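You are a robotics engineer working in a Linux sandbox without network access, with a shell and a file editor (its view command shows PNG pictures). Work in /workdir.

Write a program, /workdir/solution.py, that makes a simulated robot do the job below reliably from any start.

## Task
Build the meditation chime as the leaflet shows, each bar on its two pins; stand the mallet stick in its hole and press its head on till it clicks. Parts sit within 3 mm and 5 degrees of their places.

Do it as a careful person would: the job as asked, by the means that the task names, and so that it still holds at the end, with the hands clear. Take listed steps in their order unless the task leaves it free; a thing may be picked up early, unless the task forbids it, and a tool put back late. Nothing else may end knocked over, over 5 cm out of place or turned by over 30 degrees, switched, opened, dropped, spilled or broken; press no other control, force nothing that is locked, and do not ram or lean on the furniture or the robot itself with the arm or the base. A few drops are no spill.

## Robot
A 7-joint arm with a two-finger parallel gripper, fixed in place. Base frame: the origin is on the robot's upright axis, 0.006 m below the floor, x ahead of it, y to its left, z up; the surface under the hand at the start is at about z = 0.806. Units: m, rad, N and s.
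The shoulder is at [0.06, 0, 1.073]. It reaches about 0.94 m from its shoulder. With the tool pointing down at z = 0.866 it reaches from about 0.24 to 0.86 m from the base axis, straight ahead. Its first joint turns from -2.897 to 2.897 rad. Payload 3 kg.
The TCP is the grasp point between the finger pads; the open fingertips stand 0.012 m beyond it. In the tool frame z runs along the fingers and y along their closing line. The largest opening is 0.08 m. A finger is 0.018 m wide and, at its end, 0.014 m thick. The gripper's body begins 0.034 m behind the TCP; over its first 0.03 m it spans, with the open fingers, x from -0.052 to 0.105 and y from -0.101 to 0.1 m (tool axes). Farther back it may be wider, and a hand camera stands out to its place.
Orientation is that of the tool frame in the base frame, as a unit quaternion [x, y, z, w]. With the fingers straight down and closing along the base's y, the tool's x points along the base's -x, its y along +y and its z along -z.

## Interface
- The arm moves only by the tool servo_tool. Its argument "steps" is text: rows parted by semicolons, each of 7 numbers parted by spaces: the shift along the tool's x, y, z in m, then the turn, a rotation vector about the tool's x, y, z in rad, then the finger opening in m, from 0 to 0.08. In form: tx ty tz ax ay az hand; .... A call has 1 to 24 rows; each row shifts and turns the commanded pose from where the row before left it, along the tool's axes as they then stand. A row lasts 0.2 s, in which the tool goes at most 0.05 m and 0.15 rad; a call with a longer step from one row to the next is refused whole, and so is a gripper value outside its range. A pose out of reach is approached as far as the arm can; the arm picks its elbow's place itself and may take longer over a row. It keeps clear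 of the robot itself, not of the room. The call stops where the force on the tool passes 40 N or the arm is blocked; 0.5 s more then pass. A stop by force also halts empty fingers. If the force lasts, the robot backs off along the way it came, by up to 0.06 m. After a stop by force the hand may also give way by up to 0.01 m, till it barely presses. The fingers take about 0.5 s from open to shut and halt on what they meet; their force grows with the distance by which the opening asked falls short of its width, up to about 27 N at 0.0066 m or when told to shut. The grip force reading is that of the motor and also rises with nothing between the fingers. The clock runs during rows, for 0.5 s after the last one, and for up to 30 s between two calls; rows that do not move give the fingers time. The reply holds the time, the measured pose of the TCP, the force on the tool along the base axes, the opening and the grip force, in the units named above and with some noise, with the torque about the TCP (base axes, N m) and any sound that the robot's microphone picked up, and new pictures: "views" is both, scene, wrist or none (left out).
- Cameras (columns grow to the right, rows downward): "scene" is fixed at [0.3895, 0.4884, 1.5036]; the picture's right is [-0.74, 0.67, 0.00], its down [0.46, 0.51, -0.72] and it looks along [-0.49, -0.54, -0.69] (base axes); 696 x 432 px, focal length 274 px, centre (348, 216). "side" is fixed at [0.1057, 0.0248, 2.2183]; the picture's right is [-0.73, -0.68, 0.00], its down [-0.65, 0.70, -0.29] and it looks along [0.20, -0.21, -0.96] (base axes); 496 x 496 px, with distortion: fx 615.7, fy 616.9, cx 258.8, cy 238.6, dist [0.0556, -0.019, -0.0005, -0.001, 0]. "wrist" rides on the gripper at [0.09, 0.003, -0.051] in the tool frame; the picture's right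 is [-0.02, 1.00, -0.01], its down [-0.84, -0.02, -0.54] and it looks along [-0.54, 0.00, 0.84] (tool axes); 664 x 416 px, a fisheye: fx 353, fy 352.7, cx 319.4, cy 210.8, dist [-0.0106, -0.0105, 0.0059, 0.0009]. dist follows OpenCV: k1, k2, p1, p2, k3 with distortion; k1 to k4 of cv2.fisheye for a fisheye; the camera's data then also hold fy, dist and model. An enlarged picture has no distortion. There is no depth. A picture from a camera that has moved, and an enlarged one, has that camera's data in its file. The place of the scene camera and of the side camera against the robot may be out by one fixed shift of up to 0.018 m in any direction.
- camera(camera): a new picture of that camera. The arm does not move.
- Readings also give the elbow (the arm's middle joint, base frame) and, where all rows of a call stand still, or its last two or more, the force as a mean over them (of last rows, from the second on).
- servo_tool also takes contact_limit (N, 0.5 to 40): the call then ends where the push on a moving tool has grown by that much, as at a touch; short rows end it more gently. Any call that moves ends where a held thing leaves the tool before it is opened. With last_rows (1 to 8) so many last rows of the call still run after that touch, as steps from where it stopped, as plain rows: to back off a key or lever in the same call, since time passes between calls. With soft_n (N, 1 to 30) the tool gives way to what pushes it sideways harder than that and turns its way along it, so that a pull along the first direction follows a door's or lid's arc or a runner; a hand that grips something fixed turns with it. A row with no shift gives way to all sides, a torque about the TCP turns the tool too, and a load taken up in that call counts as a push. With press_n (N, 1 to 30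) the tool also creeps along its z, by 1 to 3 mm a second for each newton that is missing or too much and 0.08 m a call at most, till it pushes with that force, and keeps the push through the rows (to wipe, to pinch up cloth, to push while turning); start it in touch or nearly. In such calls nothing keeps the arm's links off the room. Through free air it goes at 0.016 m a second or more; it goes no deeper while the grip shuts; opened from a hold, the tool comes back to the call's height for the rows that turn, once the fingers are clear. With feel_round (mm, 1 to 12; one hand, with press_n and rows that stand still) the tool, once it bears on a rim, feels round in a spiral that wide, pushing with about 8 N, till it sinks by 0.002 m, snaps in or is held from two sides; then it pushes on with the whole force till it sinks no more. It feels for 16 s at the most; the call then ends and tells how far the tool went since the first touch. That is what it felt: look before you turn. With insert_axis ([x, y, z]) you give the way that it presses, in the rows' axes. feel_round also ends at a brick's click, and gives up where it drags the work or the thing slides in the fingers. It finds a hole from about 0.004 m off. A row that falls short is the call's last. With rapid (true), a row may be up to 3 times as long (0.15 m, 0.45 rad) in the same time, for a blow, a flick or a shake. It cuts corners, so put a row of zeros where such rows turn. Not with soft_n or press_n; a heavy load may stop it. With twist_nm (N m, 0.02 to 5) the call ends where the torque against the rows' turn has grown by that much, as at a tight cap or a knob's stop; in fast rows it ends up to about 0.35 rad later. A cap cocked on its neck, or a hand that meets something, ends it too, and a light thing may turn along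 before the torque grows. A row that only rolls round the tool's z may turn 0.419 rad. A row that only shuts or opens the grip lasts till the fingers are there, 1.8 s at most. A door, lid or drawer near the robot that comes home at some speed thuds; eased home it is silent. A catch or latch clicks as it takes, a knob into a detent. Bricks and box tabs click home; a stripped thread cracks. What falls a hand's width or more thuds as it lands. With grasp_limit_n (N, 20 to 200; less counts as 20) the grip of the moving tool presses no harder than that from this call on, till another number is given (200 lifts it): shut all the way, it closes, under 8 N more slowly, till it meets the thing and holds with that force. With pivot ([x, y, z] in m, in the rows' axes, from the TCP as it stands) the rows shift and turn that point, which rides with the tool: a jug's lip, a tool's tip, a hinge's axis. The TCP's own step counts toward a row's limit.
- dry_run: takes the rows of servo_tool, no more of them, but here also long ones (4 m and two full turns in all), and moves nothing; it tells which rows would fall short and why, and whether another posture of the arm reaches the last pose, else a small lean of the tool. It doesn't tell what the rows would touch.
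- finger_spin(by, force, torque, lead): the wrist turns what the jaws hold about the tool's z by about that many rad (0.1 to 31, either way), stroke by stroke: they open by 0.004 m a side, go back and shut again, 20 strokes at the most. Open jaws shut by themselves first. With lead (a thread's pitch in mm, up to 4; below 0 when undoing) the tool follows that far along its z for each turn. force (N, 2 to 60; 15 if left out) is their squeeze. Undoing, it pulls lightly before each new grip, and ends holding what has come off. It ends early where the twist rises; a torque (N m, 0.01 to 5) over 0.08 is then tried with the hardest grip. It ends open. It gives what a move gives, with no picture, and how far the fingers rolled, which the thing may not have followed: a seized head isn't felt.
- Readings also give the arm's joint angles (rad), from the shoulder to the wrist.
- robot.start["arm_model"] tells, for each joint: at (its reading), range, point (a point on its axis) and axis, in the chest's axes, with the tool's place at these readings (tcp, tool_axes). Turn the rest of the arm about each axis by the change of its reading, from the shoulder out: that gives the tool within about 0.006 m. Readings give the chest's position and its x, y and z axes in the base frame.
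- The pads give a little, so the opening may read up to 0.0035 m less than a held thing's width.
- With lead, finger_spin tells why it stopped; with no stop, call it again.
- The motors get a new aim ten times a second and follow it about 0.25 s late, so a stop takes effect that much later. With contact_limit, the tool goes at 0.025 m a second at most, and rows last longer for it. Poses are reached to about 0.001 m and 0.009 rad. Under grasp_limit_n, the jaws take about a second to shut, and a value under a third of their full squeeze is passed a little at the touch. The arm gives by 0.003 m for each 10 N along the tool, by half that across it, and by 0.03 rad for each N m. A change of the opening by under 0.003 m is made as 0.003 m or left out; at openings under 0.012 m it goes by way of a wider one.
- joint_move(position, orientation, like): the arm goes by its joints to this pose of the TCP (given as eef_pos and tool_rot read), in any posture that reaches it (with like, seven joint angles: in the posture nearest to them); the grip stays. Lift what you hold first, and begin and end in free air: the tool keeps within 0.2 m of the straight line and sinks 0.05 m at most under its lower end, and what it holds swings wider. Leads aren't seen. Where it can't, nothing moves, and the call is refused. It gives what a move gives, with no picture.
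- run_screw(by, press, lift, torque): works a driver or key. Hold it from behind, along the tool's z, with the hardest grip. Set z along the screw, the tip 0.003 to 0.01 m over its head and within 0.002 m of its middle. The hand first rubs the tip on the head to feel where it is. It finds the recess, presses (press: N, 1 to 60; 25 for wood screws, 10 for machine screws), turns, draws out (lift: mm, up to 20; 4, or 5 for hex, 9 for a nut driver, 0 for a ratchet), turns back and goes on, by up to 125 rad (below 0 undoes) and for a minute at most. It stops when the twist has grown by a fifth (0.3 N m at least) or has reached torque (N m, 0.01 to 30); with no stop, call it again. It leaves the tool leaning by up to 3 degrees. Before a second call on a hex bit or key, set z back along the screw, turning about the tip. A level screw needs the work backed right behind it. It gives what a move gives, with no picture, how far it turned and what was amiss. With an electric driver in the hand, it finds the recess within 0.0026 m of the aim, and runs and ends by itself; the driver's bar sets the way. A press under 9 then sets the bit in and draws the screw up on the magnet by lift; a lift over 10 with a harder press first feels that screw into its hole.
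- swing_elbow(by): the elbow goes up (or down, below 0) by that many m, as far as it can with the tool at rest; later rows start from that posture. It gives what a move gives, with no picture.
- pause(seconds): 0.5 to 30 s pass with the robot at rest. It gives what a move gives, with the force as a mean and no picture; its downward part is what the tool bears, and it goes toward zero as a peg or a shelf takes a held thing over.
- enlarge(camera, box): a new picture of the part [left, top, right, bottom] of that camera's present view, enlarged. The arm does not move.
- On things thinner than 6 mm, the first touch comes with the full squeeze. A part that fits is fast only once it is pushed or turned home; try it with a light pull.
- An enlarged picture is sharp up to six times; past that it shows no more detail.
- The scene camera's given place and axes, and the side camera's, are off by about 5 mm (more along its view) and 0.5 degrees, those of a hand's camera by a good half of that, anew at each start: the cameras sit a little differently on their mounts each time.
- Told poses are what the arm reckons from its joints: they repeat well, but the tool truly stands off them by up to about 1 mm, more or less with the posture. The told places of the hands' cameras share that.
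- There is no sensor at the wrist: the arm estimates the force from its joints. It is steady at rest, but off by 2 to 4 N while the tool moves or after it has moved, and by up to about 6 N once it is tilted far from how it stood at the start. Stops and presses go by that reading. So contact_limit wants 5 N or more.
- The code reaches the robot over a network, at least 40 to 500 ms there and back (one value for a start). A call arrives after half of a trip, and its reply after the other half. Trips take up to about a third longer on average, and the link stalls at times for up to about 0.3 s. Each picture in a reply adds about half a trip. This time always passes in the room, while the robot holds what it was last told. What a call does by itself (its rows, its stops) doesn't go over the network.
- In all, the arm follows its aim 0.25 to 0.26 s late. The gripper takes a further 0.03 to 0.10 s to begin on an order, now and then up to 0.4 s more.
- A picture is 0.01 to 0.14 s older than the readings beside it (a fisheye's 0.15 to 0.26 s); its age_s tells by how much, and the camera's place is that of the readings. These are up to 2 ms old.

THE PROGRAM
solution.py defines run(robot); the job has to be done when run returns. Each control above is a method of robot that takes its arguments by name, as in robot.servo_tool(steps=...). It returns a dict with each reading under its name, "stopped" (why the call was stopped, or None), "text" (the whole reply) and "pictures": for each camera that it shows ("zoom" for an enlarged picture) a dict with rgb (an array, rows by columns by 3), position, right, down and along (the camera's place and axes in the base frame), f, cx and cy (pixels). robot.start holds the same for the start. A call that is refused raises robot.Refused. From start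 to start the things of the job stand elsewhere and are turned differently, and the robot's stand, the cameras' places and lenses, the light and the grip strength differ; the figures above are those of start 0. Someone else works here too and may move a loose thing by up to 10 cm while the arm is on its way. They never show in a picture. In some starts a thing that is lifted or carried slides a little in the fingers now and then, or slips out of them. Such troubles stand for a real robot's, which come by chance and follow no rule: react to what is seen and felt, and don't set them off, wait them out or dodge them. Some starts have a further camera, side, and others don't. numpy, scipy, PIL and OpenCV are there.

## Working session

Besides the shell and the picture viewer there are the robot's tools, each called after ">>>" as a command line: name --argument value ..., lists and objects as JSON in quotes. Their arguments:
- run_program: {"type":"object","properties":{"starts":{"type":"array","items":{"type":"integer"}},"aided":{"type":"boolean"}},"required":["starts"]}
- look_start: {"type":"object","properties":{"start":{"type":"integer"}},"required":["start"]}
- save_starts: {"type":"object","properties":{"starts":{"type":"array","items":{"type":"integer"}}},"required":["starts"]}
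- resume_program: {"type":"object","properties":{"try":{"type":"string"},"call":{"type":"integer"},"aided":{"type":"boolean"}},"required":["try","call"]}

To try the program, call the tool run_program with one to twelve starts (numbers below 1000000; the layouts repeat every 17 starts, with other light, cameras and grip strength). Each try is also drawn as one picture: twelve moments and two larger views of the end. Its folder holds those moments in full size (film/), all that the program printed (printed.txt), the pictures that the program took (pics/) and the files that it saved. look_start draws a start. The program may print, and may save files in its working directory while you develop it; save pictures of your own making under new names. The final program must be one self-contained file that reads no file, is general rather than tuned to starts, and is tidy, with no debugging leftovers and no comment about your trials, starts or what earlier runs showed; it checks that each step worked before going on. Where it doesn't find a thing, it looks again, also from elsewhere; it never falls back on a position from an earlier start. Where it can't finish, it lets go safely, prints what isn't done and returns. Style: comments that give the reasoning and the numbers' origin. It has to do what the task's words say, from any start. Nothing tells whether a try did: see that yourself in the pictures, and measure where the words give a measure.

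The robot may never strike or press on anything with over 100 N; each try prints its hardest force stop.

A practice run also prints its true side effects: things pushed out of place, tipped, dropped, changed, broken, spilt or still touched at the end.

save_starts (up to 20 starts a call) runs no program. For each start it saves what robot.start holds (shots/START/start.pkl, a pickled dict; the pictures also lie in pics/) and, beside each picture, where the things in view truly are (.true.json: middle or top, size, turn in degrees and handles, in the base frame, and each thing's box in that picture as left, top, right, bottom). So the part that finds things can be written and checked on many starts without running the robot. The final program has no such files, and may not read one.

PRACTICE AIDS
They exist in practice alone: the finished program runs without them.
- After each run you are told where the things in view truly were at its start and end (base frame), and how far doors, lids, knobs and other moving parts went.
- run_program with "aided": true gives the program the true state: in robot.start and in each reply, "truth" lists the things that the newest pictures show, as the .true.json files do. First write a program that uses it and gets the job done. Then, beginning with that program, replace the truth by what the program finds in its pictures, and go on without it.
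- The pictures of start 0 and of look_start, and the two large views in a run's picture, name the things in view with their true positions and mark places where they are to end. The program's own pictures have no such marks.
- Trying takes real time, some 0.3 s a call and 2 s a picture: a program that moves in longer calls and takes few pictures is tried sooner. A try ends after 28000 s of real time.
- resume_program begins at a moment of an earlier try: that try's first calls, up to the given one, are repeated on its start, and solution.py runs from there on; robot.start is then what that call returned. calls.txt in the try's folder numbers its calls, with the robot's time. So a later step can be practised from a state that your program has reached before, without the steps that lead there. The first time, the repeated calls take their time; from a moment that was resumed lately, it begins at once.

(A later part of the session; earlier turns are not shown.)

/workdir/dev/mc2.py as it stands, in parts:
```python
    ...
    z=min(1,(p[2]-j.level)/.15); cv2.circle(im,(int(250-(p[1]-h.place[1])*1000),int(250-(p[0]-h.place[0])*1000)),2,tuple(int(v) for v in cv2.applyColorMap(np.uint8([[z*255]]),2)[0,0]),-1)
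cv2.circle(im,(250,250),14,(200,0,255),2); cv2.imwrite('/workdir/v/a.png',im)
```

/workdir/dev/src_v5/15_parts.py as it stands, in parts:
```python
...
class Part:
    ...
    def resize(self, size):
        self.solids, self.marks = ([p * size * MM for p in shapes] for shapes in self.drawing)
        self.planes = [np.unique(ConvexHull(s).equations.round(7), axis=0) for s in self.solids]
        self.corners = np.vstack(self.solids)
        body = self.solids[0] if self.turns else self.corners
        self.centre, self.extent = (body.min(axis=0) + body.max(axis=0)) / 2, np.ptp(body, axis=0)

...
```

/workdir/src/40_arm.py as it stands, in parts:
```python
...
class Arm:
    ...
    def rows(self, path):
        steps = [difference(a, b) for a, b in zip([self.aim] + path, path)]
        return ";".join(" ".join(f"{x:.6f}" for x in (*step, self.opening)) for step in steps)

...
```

```bash
cd /workdir; ./T 036 | grep -v review | cut -c1-520
```

```text
#036_start204
p34 red: g3 !p36:fingers missed red bar !p37:red bar isn't red+ !p44:hand's way g12 L =0.5
p94 stick: !p96:stick isn't sti+ g2 L+ =4.2
p111 head: !p116:head isn't hea+ g1 L P12 P20 =2.7
p132 orange: =14.7 slidep135 =5.3 =4.6 !p140:hand's way =5.3 =6.2 slidep143 =4.4 =3.1 !p148:hand's way =3.3 =4.9 slidep151 =4.1 !p154:orange bar isn't ora? ora+ =6.8 =4.7 !p164:hand's way =4.1 =4.6 slidep167 =4.5 =3.0 !p174:hand's way =3.2 =3.2 slidep177 =4.1 =3.1 !p184:hand's way =3.5 =4.4 slidep187 =4.4 =3.1 !p194:hand's way =3.7 =4.7 slidep197 =2.2
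p198 yellow: =4.5 =14.5 slidep201 =2.5
p204 white: =6.9 =3.5 !p207:arm was stopped on its way =2.2
#036_start208
p82 stick: g2 L =3.3
#036_start209
p70 purple: g2 !p72:purple bar slipped pur? pur+ g2 L =1.5
p83 white: g4 !p85:white bar slipped whi? whi+ g2 layp92 g12 layp97 g12 layp102 g12 layp107 g12 layp112 g13 layp117 g12 layp122 !p127:white bar isn't whi? whi+ g14 layp134 !p134:white bar slipped whi+ slidep140 g10 L =1.2
p158 head: !p163:hand's way !p168:hand's way g220 L P12 P20 P30 P36 =7.1 slidep180 =7.5 slidep184 =7.6 slidep188 =7.2 slidep192 =7.4 slidep196 =7.6 slidep200 =7.0 slidep204 =7.6 slidep208 =7.1 slidep212 =7.3 slidep216 =7.2 slidep220 =7.2 slidep224 =7.2 slidep228 =7.4 slidep232 =7.5 slidep236 =7.5 slidep240 =7.3 slidep244 =7.3 slidep248 =7.5 slidep252 =7.4 slidep256 =7.4 slidep260
#036_start213
p70 purple: g2 !p72:purple bar slipped pur+ g2 L =0.5
p89 stick: g2 L+ =2.5
#036_start215
p92 head: g94 L P12 P20 P30 P36 =9.8 slidep104 =13.8 slidep108 =11.5 slidep112 =13.5 slidep116 =13.5 slidep120 =13.5 slidep124 =11.8 slidep128 =13.5 slidep132 =13.8 slidep136 =13.1 slidep140 =13.2 slidep144 =13.9 slidep148 =13.8 slidep152 =13.1 slidep156 =9.9 slidep160 =13.7 slidep164 =13.7 slidep168 =9.9 slidep172 =13.7 slidep176 =10.2 slidep180 =13.1 slidep184 =10.7 slidep188 =10.5 slidep192
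#036_start217
p22 bridge: g2 !p24:bridge slipped bri+ g2 L =1.1
p35 bridge: g25 !p37:bridge slipped bri+ g26 L =1.0
p60 yellow: slidep61 g2 L =1.0
p79 blue: slidep80 g3 L =0.9
#036_start218
p52 green: g2 !p54:green bar slipped gre+ slidep60 !p64:hand's way g24 L =1.5
p96 stick: g2 L+ layp110 !p110:arm was stopped on its way L+ =2.2
p123 head: !p128:hand's way g27 L P12 P20 =2.3
#036_start219
p28 bridge: g32 L L =0.4
p48 yellow: slidep49 g9 L =0.9
#036_start220
```

```bash
cd /workdir && for s in 209 215; do echo "## $s"; awk '/===== head/{f=1} /touch True|touch False/{if(f)exit} f' runs/036_start$s/log.txt | cut -d' ' -f2,4- | grep "plan\|press\|in hand\|lowered\|firm\|gripped\|place cost\|on seat\|at grasp" | cut -c1-130 | tail -19; done
```

```text
## 209
p163 at grasp [4.5 0.3 -23.7 -0.7 -1.5 2.0] [-0.2 1.0 0.8] 76.60
p166 plan 222.22 24.00 [0.0 -3.3 5.3] [22.2 29.5 -43.8] 122.72 40.32
p167 plan 213.06 63.00 [10.1 -17.4 5.3] [29.3 22.5 -43.8] 108.20 76.32
p168 at grasp [3.0 0.5 -17.4 -2.8 3.5 -3.5] [1.5 1.3 1.5] 76.60
p171 plan 225.27 24.00 [0.1 -3.3 5.3] [21.7 29.9 -43.8] 123.83 40.32
p172 plan 219.70 25.00 [1.6 -4.5 5.3] [22.5 29.3 -43.8] 122.33 44.32
p173 at grasp [0.7 0.6 -1.3 -2.4 -5.6 -3.3] [1.1 0.6 2.7] 44.60
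p173 gripped 26.70 28.32 31.90 [1.3 0.1 2.7]
p173 place cost 0.05
p174 in hand [-0.1 0.0 4.5] [639.9 4.0 -768.4]
p175 in hand [-0.7 0.1 5.1] [639.9 4.0 -768.4]
p175 lowered [-0.1 -0.2 7.5] [0.9 -1.7 1.1]
p175 head press 12 [0.0 -0.1 7.3] [1.2 -1.3 4.7] 
p175 head press 20 [-0.3 0.1 6.6] [2.0 -1.4 4.8] 
p175 head press 30 [-0.5 -0.5 4.2] [1.9 -0.3 5.1] 
p175 firm [2.2 -0.8 32.6]
p175 head press 36 [-0.6 -0.0 3.4] [1.6 -0.4 5.4] 
p176 in hand [0.8 0.1 3.2] [639.9 4.0 -768.4]
p180 on seat? head [2.7 0.1 6.6] 0.00
## 215
p95 plan 94.63 54.00 [-18.8 -7.1 5.0] [-6.3 21.4 -52.8] -12.36 75.99
p96 plan 94.28 54.00 [-18.9 -6.7 5.0] [-5.8 21.6 -52.8] -13.75 75.99
p97 at grasp [0.8 -0.4 0.3 0.3 -1.8 -4.5] [-0.5 1.4 0.4] 75.90
p97 gripped 26.50 27.99 24.20 [-0.8 1.3 0.5]
p97 place cost 0.05
p98 in hand [0.3 0.0 4.4] [-391.1 -2.1 -920.4]
p99 in hand [0.3 0.1 4.4] [-391.1 -2.1 -920.4]
p99 lowered [0.3 0.5 8.6] [0.5 1.0 1.4]
p99 head press 12 [-0.5 0.3 7.8] [-1.2 -0.2 5.2] 
p99 head press 20 [0.2 -0.2 6.5] [-0.4 0.4 4.9] 
p99 head press 30 [0.5 -0.1 5.2] [-0.6 1.0 5.3] 
p99 firm [-1.4 1.6 17.1]
p99 head press 36 [0.5 0.1 -4.7] [-0.1 0.6 4.8] 
p100 in hand [-2.6 0.2 -7.3] [-151.2 -2.1 -988.5]
p104 on seat? head [7.0 1.5 6.7] 0.00
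```

```bash
cd /workdir && cat > dev/crop.py <<'E'
"""crop.py size run:pic,pic ... -> v/a.png (middle crops, one row per run)"""
import sys,glob,cv2,numpy as np
h=int(sys.argv[1]); rows=[]
for a in sys.argv[2:]:
    run,ps=a.split(':'); F=sorted(glob.glob(f'/workdir/runs/{run}/pics/*zoom*.png')); r=[]
    for p in ps.split(','):
        im=cv2.imread(F[int(p)-1]); c=len(im)//2; x=cv2.resize(im[c-h:c+h,c-h:c+h],(170,170)); cv2.putText(x,p,(0,12),0,.45,(0,255,255),1); r.append(x)
    rows.append(np.hstack(r))
w=max(r.shape[1] for r in rows); cv2.imwrite('/workdir/v/a.png',np.vstack([np.pad(r,((0,0),(0,w-r.shape[1]),(0,0))) for r in rows]))
E
python3 dev/crop.py 90 036_start209:178,179,180,182,183,184 036_start215:102,103,104,106,107,108; ./P 036_start209 180 184 | grep "touch\|firm\|on seat" | cut -c1-130
for f in runs/02[34]*/log.txt runs/03[0-6]*/log.txt; do awk -v f=${f:5:12} '/===== head/{h=1} h&&/gripped/{g=$7} h&&/in hand/&&!d{t=$9} h&&/lowered/&&!d{s=$7} /head press/&&!d{s=s" "$6":"$9; if(/snap/){d=1}} END{if(s!="")print f,"grip",g,"lean",t,s,d?"SNAP":"no"}' $f; done | tr -d '[]' | sed 's/_start/_/'
```

```text
p180 on seat? head [2.7 0.1 6.6] 0.00
p180 move ended row 24: touch [-0.7 1.1 -4.1 -1.1 2.6 0.6] [1.6 0.3 3.1]
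p180 touch True [1.3 0.3 -1.0] [-2.0 1.9 -0.0]
p180 firm [1.5 -0.8 32.8]
p184 on seat? head [4.1 0.2 6.3] 0.00
p184 move ended row 24: touch [0.0 1.0 -3.9 -0.8 -1.9 -3.1] [0.6 -0.3 2.9]
p184 touch True [0.7 0.7 -1.1] [-3.1 2.7 -0.0]
p184 firm [1.9 -1.1 31.7]
023_22/ grip 42.00 lean 563.2 6.6 12:5.8 20:0.4 SNAP
023_26/ grip 31.80 lean -1.9 7.6 12:7.2 20:1.5 SNAP
023_30/ grip 30.10 lean 12.8 8.8 12:7.3 20:6.6 30:5.9 30:5.8 no
023_32/ grip 36.90 lean 13.8 10.2 12:7.8 20:2.8 SNAP
023_33/ grip 45.00 lean -0.9 8.8 12:7.8 20:2.4 SNAP
023_38/ grip 41.80 lean 0.0 8.8 12:7.2 20:2.3 SNAP
024_39/ grip 35.60 lean 562.3 7.6 12:6.5 20:1.0 SNAP
024_56/ grip 42.90 lean 569.3 6.9 12:5.0 20:-0.5 SNAP
024_73/ grip 43.00 lean 565.5 8.0 12:5.9 20:0.2 SNAP
030_102 grip 31.20 lean -1.1 7.3 12:5.8 20:-0.7 SNAP
030_103 grip 24.10 lean -98.8 9.2 12:8.3 20:2.2 SNAP
030_104 grip 28.40 lean -3.1 7.6 12:6.6 20:0.7 SNAP
030_105 grip 33.10 lean 196.6 8.9 12:8.1 20:1.3 SNAP
030_108 grip 36.00 lean 199.4 9.1 12:8.4 20:7.5 30:1.9 SNAP
030_109 grip 43.40 lean -12.6 8.8 12:8.4 20:2.1 SNAP
030_110 grip 42.80 lean 1.7 9.6 12:8.6 20:2.7 SNAP
030_112 grip 28.70 lean 564.7 10.2 12:7.4 20:1.6 SNAP
030_114 grip 43.80 lean 295.5 8.4 12:7.4 20:2.4 SNAP
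031_102 grip 30.90 lean -1.0 8.9 12:8.0 20:7.0 30:-0.7 SNAP
032_108 grip 36.60 lean 198.8 5.0 12:3.5 20:-2.0 SNAP
035_109 grip 43.10 lean -0.8 11.0 12:9.5 20:3.9 SNAP
036_204 grip 35.30 lean -3.3 8.8 12:8.2 20:2.9 SNAP
036_208 grip 23.90 lean 0.0 8.8 12:8.1 20:2.1 SNAP
036_209 grip 31.90 lean 639.9 7.5 12:7.3 20:6.6 30:4.2 36:3.4 no
036_213 grip 27.80 lean 5.7 8.2 12:6.8 20:1.8 SNAP
036_215 grip 24.20 lean -151.2 8.6 12:7.8 20:6.5 30:5.2 36:-4.7 no
036_217 grip 43.70 lean 4.4 8.1 12:7.4 20:2.3 SNAP
036_218 grip 31.90 lean 3.2 9.0 12:7.9 20:2.1 SNAP
036_219 grip 43.20 lean 0.0 11.6 12:8.7 20:2.5 SNAP
036_220 grip 40.90 lean 2.6 9.9 12:8.3 20:3.3 SNAP
```

View /workdir/v/a.png

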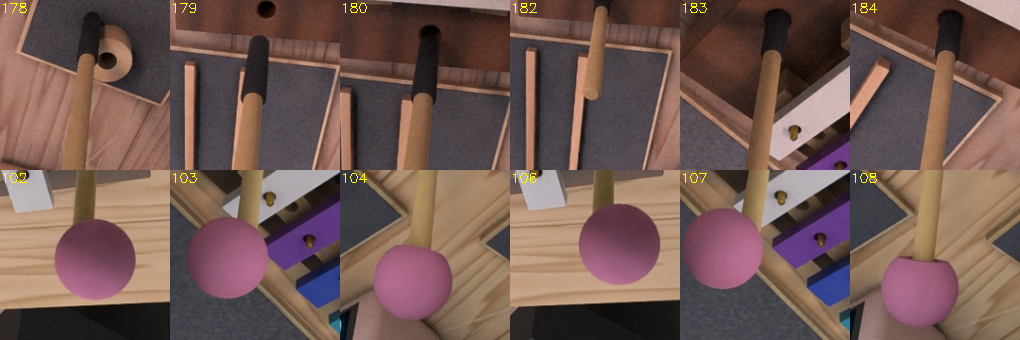

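```bash
cd /workdir && wc -l src/* && ls dev runs | head -100
```

```text
    35 src/00_head.py
    61 src/10_geometry.py
   224 src/15_parts.py
   400 src/20_view.py
   231 src/40_arm.py
   390 src/50_bench.py
   227 src/60_grasp.py
   434 src/70_job.py
    10 src/90_run.py
  2012 total
dev:
crop.py
ed.py
hook.py
layouts.py
ln.py
mc.py
mc2.py
mk.py
off.py
q.py
replay.py
rp.py
sb.py
sk.py
sk2.py
sk3.py
src_v1
src_v2
src_v3
src_v4
src_v5
t1.py
t10.py
t11.py
t12.py
t2.py
t3.py
t5.py
t6.py
t7.py
t8.py
t9.py
w.py
x1.py
x_drop.py
x_feel.py
x_head.py
x_loop.py
x_shift.py
x_side.py

runs:
002_start4
003_start4
004_start4
005_start4
006_start0
006_start13
006_start3
006_start6
007_start0
007_start13
007_start21
007_start6
008_start13
008_start4
009_start13
009_start4
010_start0
010_start1
010_start12
010_start2
010_start3
010_start5
010_start6
010_start9
011_start5
012_start0
012_start1
013_start11
013_start5
014_start11
014_start5
015_start3
015_start6
016_start10
016_start7
016_start8
017_start12
017_start14
017_start2
017_start9
018_start14
019_start14
020_start14
021_start14
022_start14
023_start22
023_start26
023_start30
023_start32
023_start33
023_start38
024_start39
024_start56
024_start73
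025_start14
026_start14
027_start14
```

```bash
cd /workdir && cat src/70_job.py src/90_run.py
```

```text
# ---------------------------------------------------------------------------
# The job
# ---------------------------------------------------------------------------

# Where to aim, in mm along the tool's x and y, at each try to seat a part. The second try
# only measures anew. Pegs and holes catch from 1.5 mm off, and the camera knows x least.
NUDGES = ((0, 0), (0, 0), (1.8, 0), (-1.8, 0), (0, 1.5), (0, -1.5), (3.6, 0), (-3.6, 0))
# The stick catches from under 1 mm off, so at each try it is also dabbed round the aim, in the motors' 1 mm steps.
DABS = ((1, 1), (1, -1), (-1, -1), (-1, 1), (0, 2), (2, 0), (0, -2), (-2, 0), (0, 1), (1, 0), (0, -1), (-1, 0))
MOST_STEPS = 24     # looks, picks and placings for one part, before it is given up


class Job(Bench):
    def __init__(self, robot):
        super().__init__(robot)
        self.goal = self.arm.tool   # the tool pose that the present step is after
        self.base_moved = False
        self.homes = {}             # where the parts lay at first
        self.stick_views = []

    # -- where things belong --

    def seat(self, part):
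        if part in self.bridges:
            first, last = np.array(DOWELS) * (1, 2 * self.bridges.index(part) - 1)
            place, yaw = (*(first + last) / 2, BRIDGE_HEIGHT), heading(last - first)
        elif part in self.bars:
            along = FIRST_PIN + PITCH * self.bars.index(part)
            place, yaw = (along, 0, BRIDGE_HEIGHT + FELT_HEIGHT + BAR_THICKNESS), np.pi / 2
        elif part is self.stick:
            place, yaw = (STICK_HOLE, 0, STICK_LENGTH - HOLE_DEPTH), 0
        else:
            # The stick can lean by 2 degrees in its hole. The head meets it where it is, but should end upright.
            stick = self.stick.pose if self.held else self.seat(self.stick)
            return stick @ pose(UP * (HEAD_FLAT - SOCKET_DEPTH) * self.mm)
        return self.base.pose @ pose(np.array(place) * self.mm, (0, 0, yaw))

    def overlap(self, part):
        """How far a part slides over its pegs or into its hole."""
        if part.turns:
            return (DOWEL_HEIGHT if part in self.bridges else PIN_HEIGHT - FELT_HEIGHT) * self.mm
        return (HOLE_DEPTH if part is self.stick else SOCKET_DEPTH) * self.mm

    def off_seat(self, part):
        """How far the part's middle is from its place, and by what angle it is out."""
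        offset = inverse(self.seat(part)) @ part.pose
        shift = carry(offset, part.centre) - part.centre
        tilt, askew = np.linalg.norm(offset[:2, 2]) * (part is not self.head), offset[1, 0] * bool(part.turns)
        return shift, np.hypot(tilt, askew)

    def on_seat(self, part, mm=3, degrees=5):
        """By default, within what the task allows."""
        shift, angle = self.off_seat(part)
        mm < 9 and note("on seat?", part.name, shift * 1000, angle * 57.3)  #dev
        return np.linalg.norm(shift) < mm * MM and angle < np.radians(degrees)

    # -- measuring --

    def confirm(self, part, views, **options):
        """Refine a loose part's pose; the newest view mustn't show that it is gone."""
        seen = self.refit(part, views, **options)
        if min(seen, support([part], views[-1:], self.others(part), if_hidden=1.0)) < SEEN:
            self.lose(part)
            raise Setback(f"the {part.name} isn't where it was")

    def confirm_chime(self, views):
        before = self.base.pose
        self.fit_chime(views)
        seen = support(self.built, views[-1:], self.others(*self.built), if_hidden=1.0)
        note("chime", seen, difference(before, self.base.pose) * 1000, truth_error(self.base))  #dev
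        # One pin's pitch off, 0.55 of the outline still fits. In the later, closer views the load shades much of it.
        if seen < (0.7 if len(views) == 1 else 0.5):
            place_parts(self.built, before)
            self.base_moved = True
            raise Setback("the base isn't where it was")

    def measure_load(self, view):
        """Find where the held part sits in the fingers, in which it may have slid or turned."""
        part, tool = self.held, self.arm.tool
        # The pads' groove centres the stick, which the camera sees too nearly end-on to tell.
        slack = (3, 1, 2, 20, 50, 10) if part.turns else (0.3, 0.3, 3, 30, 30, 1)
        slides = itertools.product(both_ways(0.1, 0.25), (0, 5 * MM), both_ways(*[5 * MM] * bool(part.turns)))
        starts = [tool @ pose((x, 0, z), (0, turn, 0)) @ self.in_hand for turn, z, x in slides][1:]
        starts += [part.turned((roll, 0, 0)) for roll in (0.4, -0.4, np.pi / 2) if part in self.bars]
        seen = self.refit(part, [view], slack)
        if seen < 0.8:
            part.pose = tool @ self.in_hand
            seen = self.refit(part, [view], slack, reach=5, starts=starts)
        if seen > SEEN:
            self.in_hand = inverse(tool) @ part.pose
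        part.pose = tool @ self.in_hand
        note("in hand", self.in_hand[:3, 3] * 1000, self.in_hand[:3, 2] * 1000)  #dev
        return seen > SEEN

    # -- picking up --

    def grasps(self, part):
        if part in self.bars:
            # Held deeper, a bar would be off its pins when the fingers stop over its neighbour.
            return beam_grasps(part, 7.3 * self.mm)
        return {"bridge": bridge_grasps, "stick": stick_grasps, "head": head_grasps}[part.name](part, self.mm)

    def pick(self, part):
        """Take the part and lift it, or only make room for that."""
        self.arm.opening = WIDE
        views = []
        if not part.turns or self.lost_at[part]:
            views = self.views_round(part)
            self.confirm(part, views, slack=ANYHOW if self.lost_at[part] else AS_IT_LAY, reach=5, starts=self.leanings(part))
        grasp, _ = Planner(self, part).plan(self.grasps(part))
        self.goal = part.pose @ grasp.hold
        self.travel(self.arm.drawn_in(withdrawn(self.goal, 0.1)))
        views.append(self.camera.view())
        self.confirm(part, views, reach=5)
        if part is self.head:
            way, evidence = socket_way(part, views, self.others(part), self.mm)
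            # A ball tipped just past its flat's edge gives about 0.06; till it has been handled, that isn't likely.
            part.pose = pointing(part.place, -way if evidence > (0.04 if part in self.homes else 0.12) else UP)

        grasp, slide = Planner(self, part).plan(self.grasps(part))
        if slide:
            self.slide(*slide)
            part.pose = pose(slide.way) @ part.pose
            return
        self.goal, self.arm.opening = part.pose @ grasp.hold, grasp.opening
        skin = part.skin()
        top = skin[np.linalg.norm(skin[:, :2] - self.goal[:2, 3], axis=1) < 0.03, 2].max()
        depth = top - carry(self.goal, fingertips(grasp.opening))[:, 2].min()
        self.travel(self.arm.drawn_in(withdrawn(self.goal, 0.08)))
        if not self.move(withdrawn(self.goal, depth + 10 * MM), step=0.005, contact_limit=TOUCH):
            raise Blocked("something is in the hand's way")
        views.append(self.camera.view())
        self.confirm(part, views)
        self.goal = part.pose @ grasp.hold
        self.feel_down(withdrawn(self.goal, depth + 5 * MM))
        # Only resting on its flat is the head known to be square enough for the stick.
        tipped = part is self.head and part.pose[2, 2] < 0.99
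        self.take(part, grasp)
        if tipped:
            self.lay_down()

    def feel_down(self, hover):
        """Go from the hover to the goal; the tips may meet what the part lies on a little early."""
        if self.arm.settle(hover):
            self.arm.shift((self.goal - hover)[:3, 3], step=CREEP, contact_limit=TOUCH)
        note("at grasp", difference(self.goal, self.arm.tool) * 1000, self.arm.force, self.arm.gap * 1000)  #dev
        if np.linalg.norm((self.goal - self.arm.tool)[:3, 3]) > 4 * MM:
            raise Blocked("something is in the hand's way")

    def take(self, part, grasp):
        self.arm.grip(0)
        note("gripped", self.arm.gap * 1000, grasp.width * 1000, self.arm.reply["finger_force"], self.arm.force)  #dev
        if not -4 * MM < self.arm.gap - grasp.width < 3 * MM:
            self.arm.grip(grasp.opening)
            raise Blocked(f"the fingers missed the {part.name}")
        self.homes.setdefault(part, levelled(part.pose, part.bottom))
        self.held, self.in_hand = part, self.squared_up(part)
        # The head may lie close under the end of a bar; the stick has to leave its holder straight.
        way_out = [withdrawn(self.arm.aim, up) if part is self.head else raised(self.arm.aim, up) for up in (0.02, 0.035)]
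        self.move(*map(self.arm.drawn_in, way_out), step=0.01)

    def squared_up(self, part):
        """Its pose in the fingers: the closing pads centre a part and turn it parallel to themselves."""
        in_hand = inverse(self.arm.tool) @ part.pose
        axes, closing, grooves = in_hand[:3, :3], np.array([0, 1, 0]), UP * 4 * MM
        if part.turns:
            side = axes[:, abs(axes[1]).argmax()]
            turn = np.cross(side * np.sign(side[1]), closing)
        else:
            turn = np.cross(closing, axes[:, 2]) * axes[1, 2] * (part is self.stick)
        in_hand = pose(grooves, turn) @ pose(-grooves) @ in_hand
        return pose(-carry(in_hand, part.centre) * closing) @ in_hand

    def slide(self, touch, way, force=6):
        """Set the shut fingertips on a part and draw it along under them."""
        self.goal, self.arm.opening = touch, 0
        self.travel(raised(touch, 0.03))
        touched = not self.move(raised(touch, -8 * MM), step=CREEP, contact_limit=TOUCH)
        note("touch", touched, (self.arm.tool - touch)[:3, 3] * 1000, way * 1000)  #dev
        if self.arm.tool[2, 3] > touch[2, 3] + 7 * MM:
            raise Blocked("something is in the hand's way")
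        if not touched or force > TOUCH:
            self.arm.press(force)
        self.arm.shift(way, step=0.002, press_n=min(force, TOUCH))
        self.arm.shift(UP * 0.03)
        self.arm.opening = WIDE
        self.move(self.arm.drawn_in(raised(self.arm.aim, 0.07)))

    # -- putting down --

    def release_height(self, part, opening):
        """A finger doesn't fit between two seated bars, so a bar slides down its pins from there."""
        if part not in self.bars or not set(self.built) & set(self.bars):
            return 0.0
        return 2 * MM - carry(inverse(self.in_hand), fingertips(opening))[:, 2].min()

    def place(self, part):
        """Lower the held part onto its seat and let go; False if it won't go on as it is held."""
        planner, overlap, views = Planner(self, part), self.overlap(part), []
        opening = self.arm.gap + (5 if part.turns else 16) * MM

        def tool_for(height, spin):
            return self.seat(part) @ pose(UP * height) @ spin @ inverse(self.in_hand)

        def cost(spin):
            # A bar has to be on its pins, past their points, before the fingers open.
            above = self.release_height(part, opening)
            if above > overlap - 2 * MM or not is_placeable(part, inverse(self.in_hand)):
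                return np.inf
            return planner.cost(tool_for(above + MM, spin), opening)

        def look():
            views[1:] = [self.camera.view()]
            measured = self.measure_load(views[-1])
            self.confirm_chime(views)
            if part is self.head:
                self.refit(self.stick, self.stick_views + views)
            return measured

        spin = min(spins(part.turns or 12), key=cost)
        note("place cost", cost(spin))  #dev
        if cost(spin) > HOPELESS:
            return False
        self.goal = tool_for(0, spin)
        self.travel(self.arm.drawn_in(pose(self.first_look(part)) @ tool_for(overlap, spin)))
        if not look():
            return False
        for nudge in NUDGES:
            self.move(tool_for(overlap + 0.025, spin), tool_for(overlap + 0.008, spin), step=0.02)
            self.arm.correct_aim()
            if not look() or cost(spin) > HOPELESS:
                return False
            nudge = pose(turn=(0, 0, heading(self.arm.tool[:3, 1]) + np.pi / 2))[:3, :2] @ nudge * MM
            hover = pose(nudge) @ tool_for(overlap + 0.004, spin)
            if self.arm.settle(hover):
                above = self.release_height(part, opening)
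                self.lower(part, overlap + 0.004 - above)
                if part is self.stick:
                    self.find_hole(part, hover)
                if part is self.head and self.press_on(part) or look() and self.is_on(part, above):
                    self.let_go(opening)
                    part.pose = self.seat(part)
                    return True
            self.move(raised(self.arm.aim, overlap), step=0.01)
        return False

    def first_look(self, part):
        """Where the load waits, from over its seat, so that it doesn't hide the pegs."""
        if part in self.bridges:
            return (self.base.place - self.seat(part)[:3, 3]) * (1, 1, 0) + UP * 0.07
        if part in self.bars:
            return UP * 0.035 - 0.025 * self.base.pose[:3, 0]
        return UP * 0.05

    def lower(self, part, distance):
        down = -self.seat(part)[:3, 2]
        # What can be set right down is lowered till it touches.
        farther = 12 * MM if not part.turns else 2 * MM if distance > self.overlap(part) else 0
        self.arm.sounds = ""
        self.move(pose(down * (distance + farther)) @ self.arm.aim, step=CREEP, contact_limit=TOUCH)
        note("lowered", self.off_seat(part)[0] * 1000, self.arm.force)  #dev

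    def find_hole(self, stick, hover):
        """As long as the stick is stopped by the rim, lift it and lower it again a little aside."""
        depth = self.overlap(stick)
        for x, y in DABS:
            if self.off_seat(stick)[0][2] < depth - 7 * MM:
                return
            self.move(raised(self.arm.aim, 0.003))
            self.arm.settle(pose((x * MM, y * MM, 0)) @ hover)
            self.lower(stick, depth + 0.004)

    def press_on(self, head):
        """Press the head on till it clicks, and stand the mallet upright; False if there is no click."""
        down = -self.stick.pose[:3, 2] @ self.arm.tool[:3, :3]
        # A push fit takes 5 to 25 N. The first, light push only lets the stick's end find the socket.
        for force in (12, 20, 30, FIRM):
            self.arm.press(force, down)
            self.track_load()
            note("head press", force, self.off_seat(head)[0] * 1000, self.arm.force, self.arm.sounds)  #dev
            if "snap" in self.arm.sounds or "click" in self.arm.sounds:
                self.move(pose((self.seat(self.stick)[:3, 3] - head.place) * (1, 1, 0)) @ self.arm.aim, step=0.002)
                return True
            if not self.is_on(head):
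                break
        return False

    def is_on(self, part, above=0.0):
        """Whether the held part has gone over its pegs or into its hole, rather than onto their ends or rim."""
        shift, angle = self.off_seat(part)
        note("is on?", shift * 1000, above * 1000, angle * 57.3)  #dev
        if part.turns:
            # Caught on the point of one pin, a bar is at least 3 degrees out.
            return np.linalg.norm(shift - UP * above) < 2.5 * MM and abs(part.pose[2, 0]) < np.radians(2)
        return shift[2] < 9.5 * MM and np.linalg.norm(shift[:2]) < 6 * MM and angle < np.radians(8)

    def let_go(self, opening):
        self.held = None
        self.arm.grip(opening)
        at = self.arm.aim
        self.move(withdrawn(at, 0.02), withdrawn(at, 0.035), step=0.015)
        self.arm.opening = WIDE
        self.move(self.arm.drawn_in(withdrawn(at, 0.1)))

    def settings(self, part, planner):
        """Ways to set the load on the empty base or else where the bridges lay; the more upright, the cheaper."""
        homes = [self.base.pose]
        if len(self.built) > 1:
            one, other = (self.homes[bridge] for bridge in self.bridges)
            homes = [pose((other - one)[:3, 3] / 2) @ one @ pose((along, 0, 0)) for along in both_ways(0.04)]
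        # What the hand doesn't lean, the part does; a long one may only roll.
        fingers = unit(self.in_hand[2, :3] * (not part.turns, 1, 1))
        axis, askew = unit(np.cross(fingers, UP)), np.arccos(-fingers[2])
        leans = np.unique(np.minimum(askew, (0, 0.2, 0.3, 0.4, 0.5, 0.6, 0.8)))
        for home, spin, lean in itertools.product(homes, spins(part.turns or 8), leans):
            part.pose = home @ spin @ pose(turn=axis * (lean - askew))
            part.pose = pose(home[:3, 3] - (*part.middle[:2], part.bottom)) @ part.pose
            if part in self.bridges and part.pose[2, 2] < 0.75:
                # It will fall back on its side, so what counts is the room to take it by its pins.
                yield 100 * lean + planner.best_grasp(part.pose, self.grasps(part), 2 * HOPELESS)[0], part.pose
            else:
                yield -100 * lean, part.pose

    def layings(self, stick, planner):
        """Ways to lay the stick across the rails as a bar lay; the easier it is taken again, the cheaper."""
        for bar, spin in itertools.product(self.bars, spins(2)):
            level = pose(UP * SHAFT_RADIUS * self.mm, (0, np.pi / 2, 0))
            rolled = pose(-stick.centre, (0, 0, -heading(self.in_hand[2])))
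            stick.pose = self.homes[bar] @ spin @ level @ rolled
            yield planner.best_grasp(stick.pose, self.grasps(stick), HOPELESS)[0], stick.pose

    def lay_down(self):
        part, opening = self.held, self.arm.gap + 16 * MM
        planner, hold = Planner(self, part), inverse(self.in_hand)
        options = [(cost + planner.cost(at @ hold, opening) + 3 * planner.rubbing(at), at @ hold)
                   for cost, at in (self.layings if part is self.stick else self.settings)(part, planner)]
        self.goal = min(options, key=lambda option: option[0])[1]
        note("lay down", min(o[0] for o in options), (self.goal @ self.in_hand)[2, :3] * 10)  #dev
        self.travel(raised(self.goal, 0.025))
        self.move(raised(self.goal, -MM), step=CREEP, contact_limit=TOUCH)
        self.let_go(opening)

    # -- checking --

    def is_seated(self, part, views):
        """Judge by these views or, if they leave doubt, by closer ones from two sides."""
        expected = part.pose
        if part.turns and self.refit(part, views) > 0.85 and self.on_seat(part):
            return True
        part.pose = expected
        views = self.views_round(part)
        if part is self.stick:
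            self.stick_views = views
        hung_up = [raised(at, self.overlap(part) / 2) for at in self.leanings(part)[:8]]
        self.confirm(part, views, slack=(5, 5, 8, 50, 50, 50), reach=5,
                     starts=[raised(expected, self.overlap(part)), *hung_up])
        # Till its head is pressed on, the stick may lean and sit high in its hole.
        return self.on_seat(part, mm=6 if part is self.stick else 3)

    def push_home(self, part):
        """Ease a part down and over to its place with the shut fingertips; a loose head wants a firm push."""
        planner = Planner(self, part)
        yaws = heading(part.pose[:3, 0]) + np.arange(0, 6, np.pi if part.turns else np.pi / 4)
        touch = min((by_fingertips(part.top, yaw) for yaw in yaws), key=lambda tool: planner.cost(tool, 0))
        way = self.seat(part)[:3, 3] - part.place
        self.slide(touch, way * (1, 1, 0), FIRM if part is self.head and way[2] < -2 * MM else 10)
        part.pose = self.seat(part)

    # -- the whole --

    def add_to_chime(self, part):
        """The dowels place a bridge, and the felts level a bar, more exactly than the camera measures."""
        if part in self.bridges:
            part.pose = self.seat(part)
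        elif part in self.bars:
            part.pose = self.seat(part) @ levelled(inverse(self.seat(part)) @ part.pose, 0)
        self.built.append(part)

    def install(self, part):
        """Work on one part, whatever happens to it on the way, till it is seen on its seat."""
        note("=====", part.name)  #dev
        remedies = itertools.cycle([self.push_home] * (part is not self.stick) + [self.pick] * (part is not self.head))
        for _ in range(MOST_STEPS):
            try:
                if self.base_moved:
                    self.seek_base()
                    self.base_moved, self.stick_views = False, []
                if part.pose is None:
                    self.seek(part)
                if self.held and not self.place(part):
                    self.lay_down()
                    self.seek_base()
                if not self.on_seat(part, mm=20, degrees=15):
                    self.pick(part)
                elif self.is_seated(part, [self.camera.view()]):
                    return self.add_to_chime(part)
                else:
                    next(remedies)(part)
            except (Setback, self.arm.robot.Refused) as setback:
                note("SETBACK", setback)  #dev
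                if isinstance(setback, (Blocked, self.arm.robot.Refused)):
                    self.snags.append(self.goal)
                self.arm.move(self.arm.drawn_in(raised(self.arm.aim, 0.04)), step=0.015)
        raise Failure(f"the {part.name} couldn't be fitted")

    def review(self, parts):
        """Look the chime over from two sides, and see again to any of these parts that doesn't sit right."""
        note("===== review")  #dev
        views = [self.camera.view() for turn in (-1.2, 1.2) if self.stand_over(self.base.place, 0.28, turn, 0)]
        self.fit_chime(views)
        doubtful = [part for part in parts if self.refit(part, views) < SEEN or not self.on_seat(part)]
        self.base_moved = len(doubtful) > len(parts) / 2
        for part in doubtful:
            self.built.remove(part)
            self.install(part)

    def build(self):
        self.survey()
        self.bridges.sort(key=lambda bridge: np.inf if bridge.pose is None else np.linalg.norm(bridge.place - self.base.place))
        for part in (*self.bridges, *self.bars, self.stick, self.head):
            self.install(part)
        self.review([*self.bars, self.head])

    def withdraw(self):
        """Set down whatever is still held, and take the open hand well clear."""
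        with contextlib.suppress(Setback, self.arm.robot.Refused):
            if self.held:
                self.lay_down()
        with contextlib.suppress(Setback, self.arm.robot.Refused):
            self.arm.opening = 0 if self.held else WIDE
            height = max(0, self.level + 0.33 - self.arm.aim[2, 3])
            self.move(self.arm.drawn_in(raised(self.arm.aim, height)))


def run(robot):
    job = Job(robot)
    try:
        job.build()
        print("The chime is built, and the mallet stands in its hole with its head on.")
    except (Failure, robot.Refused) as failure:
        missing = [part.name for part in job.parts if part not in job.built]
        print(f"Stopped: {failure}. Not in place: {', '.join(missing) or 'nothing, but the last check is missing'}.")
    finally:
        job.withdraw()
```

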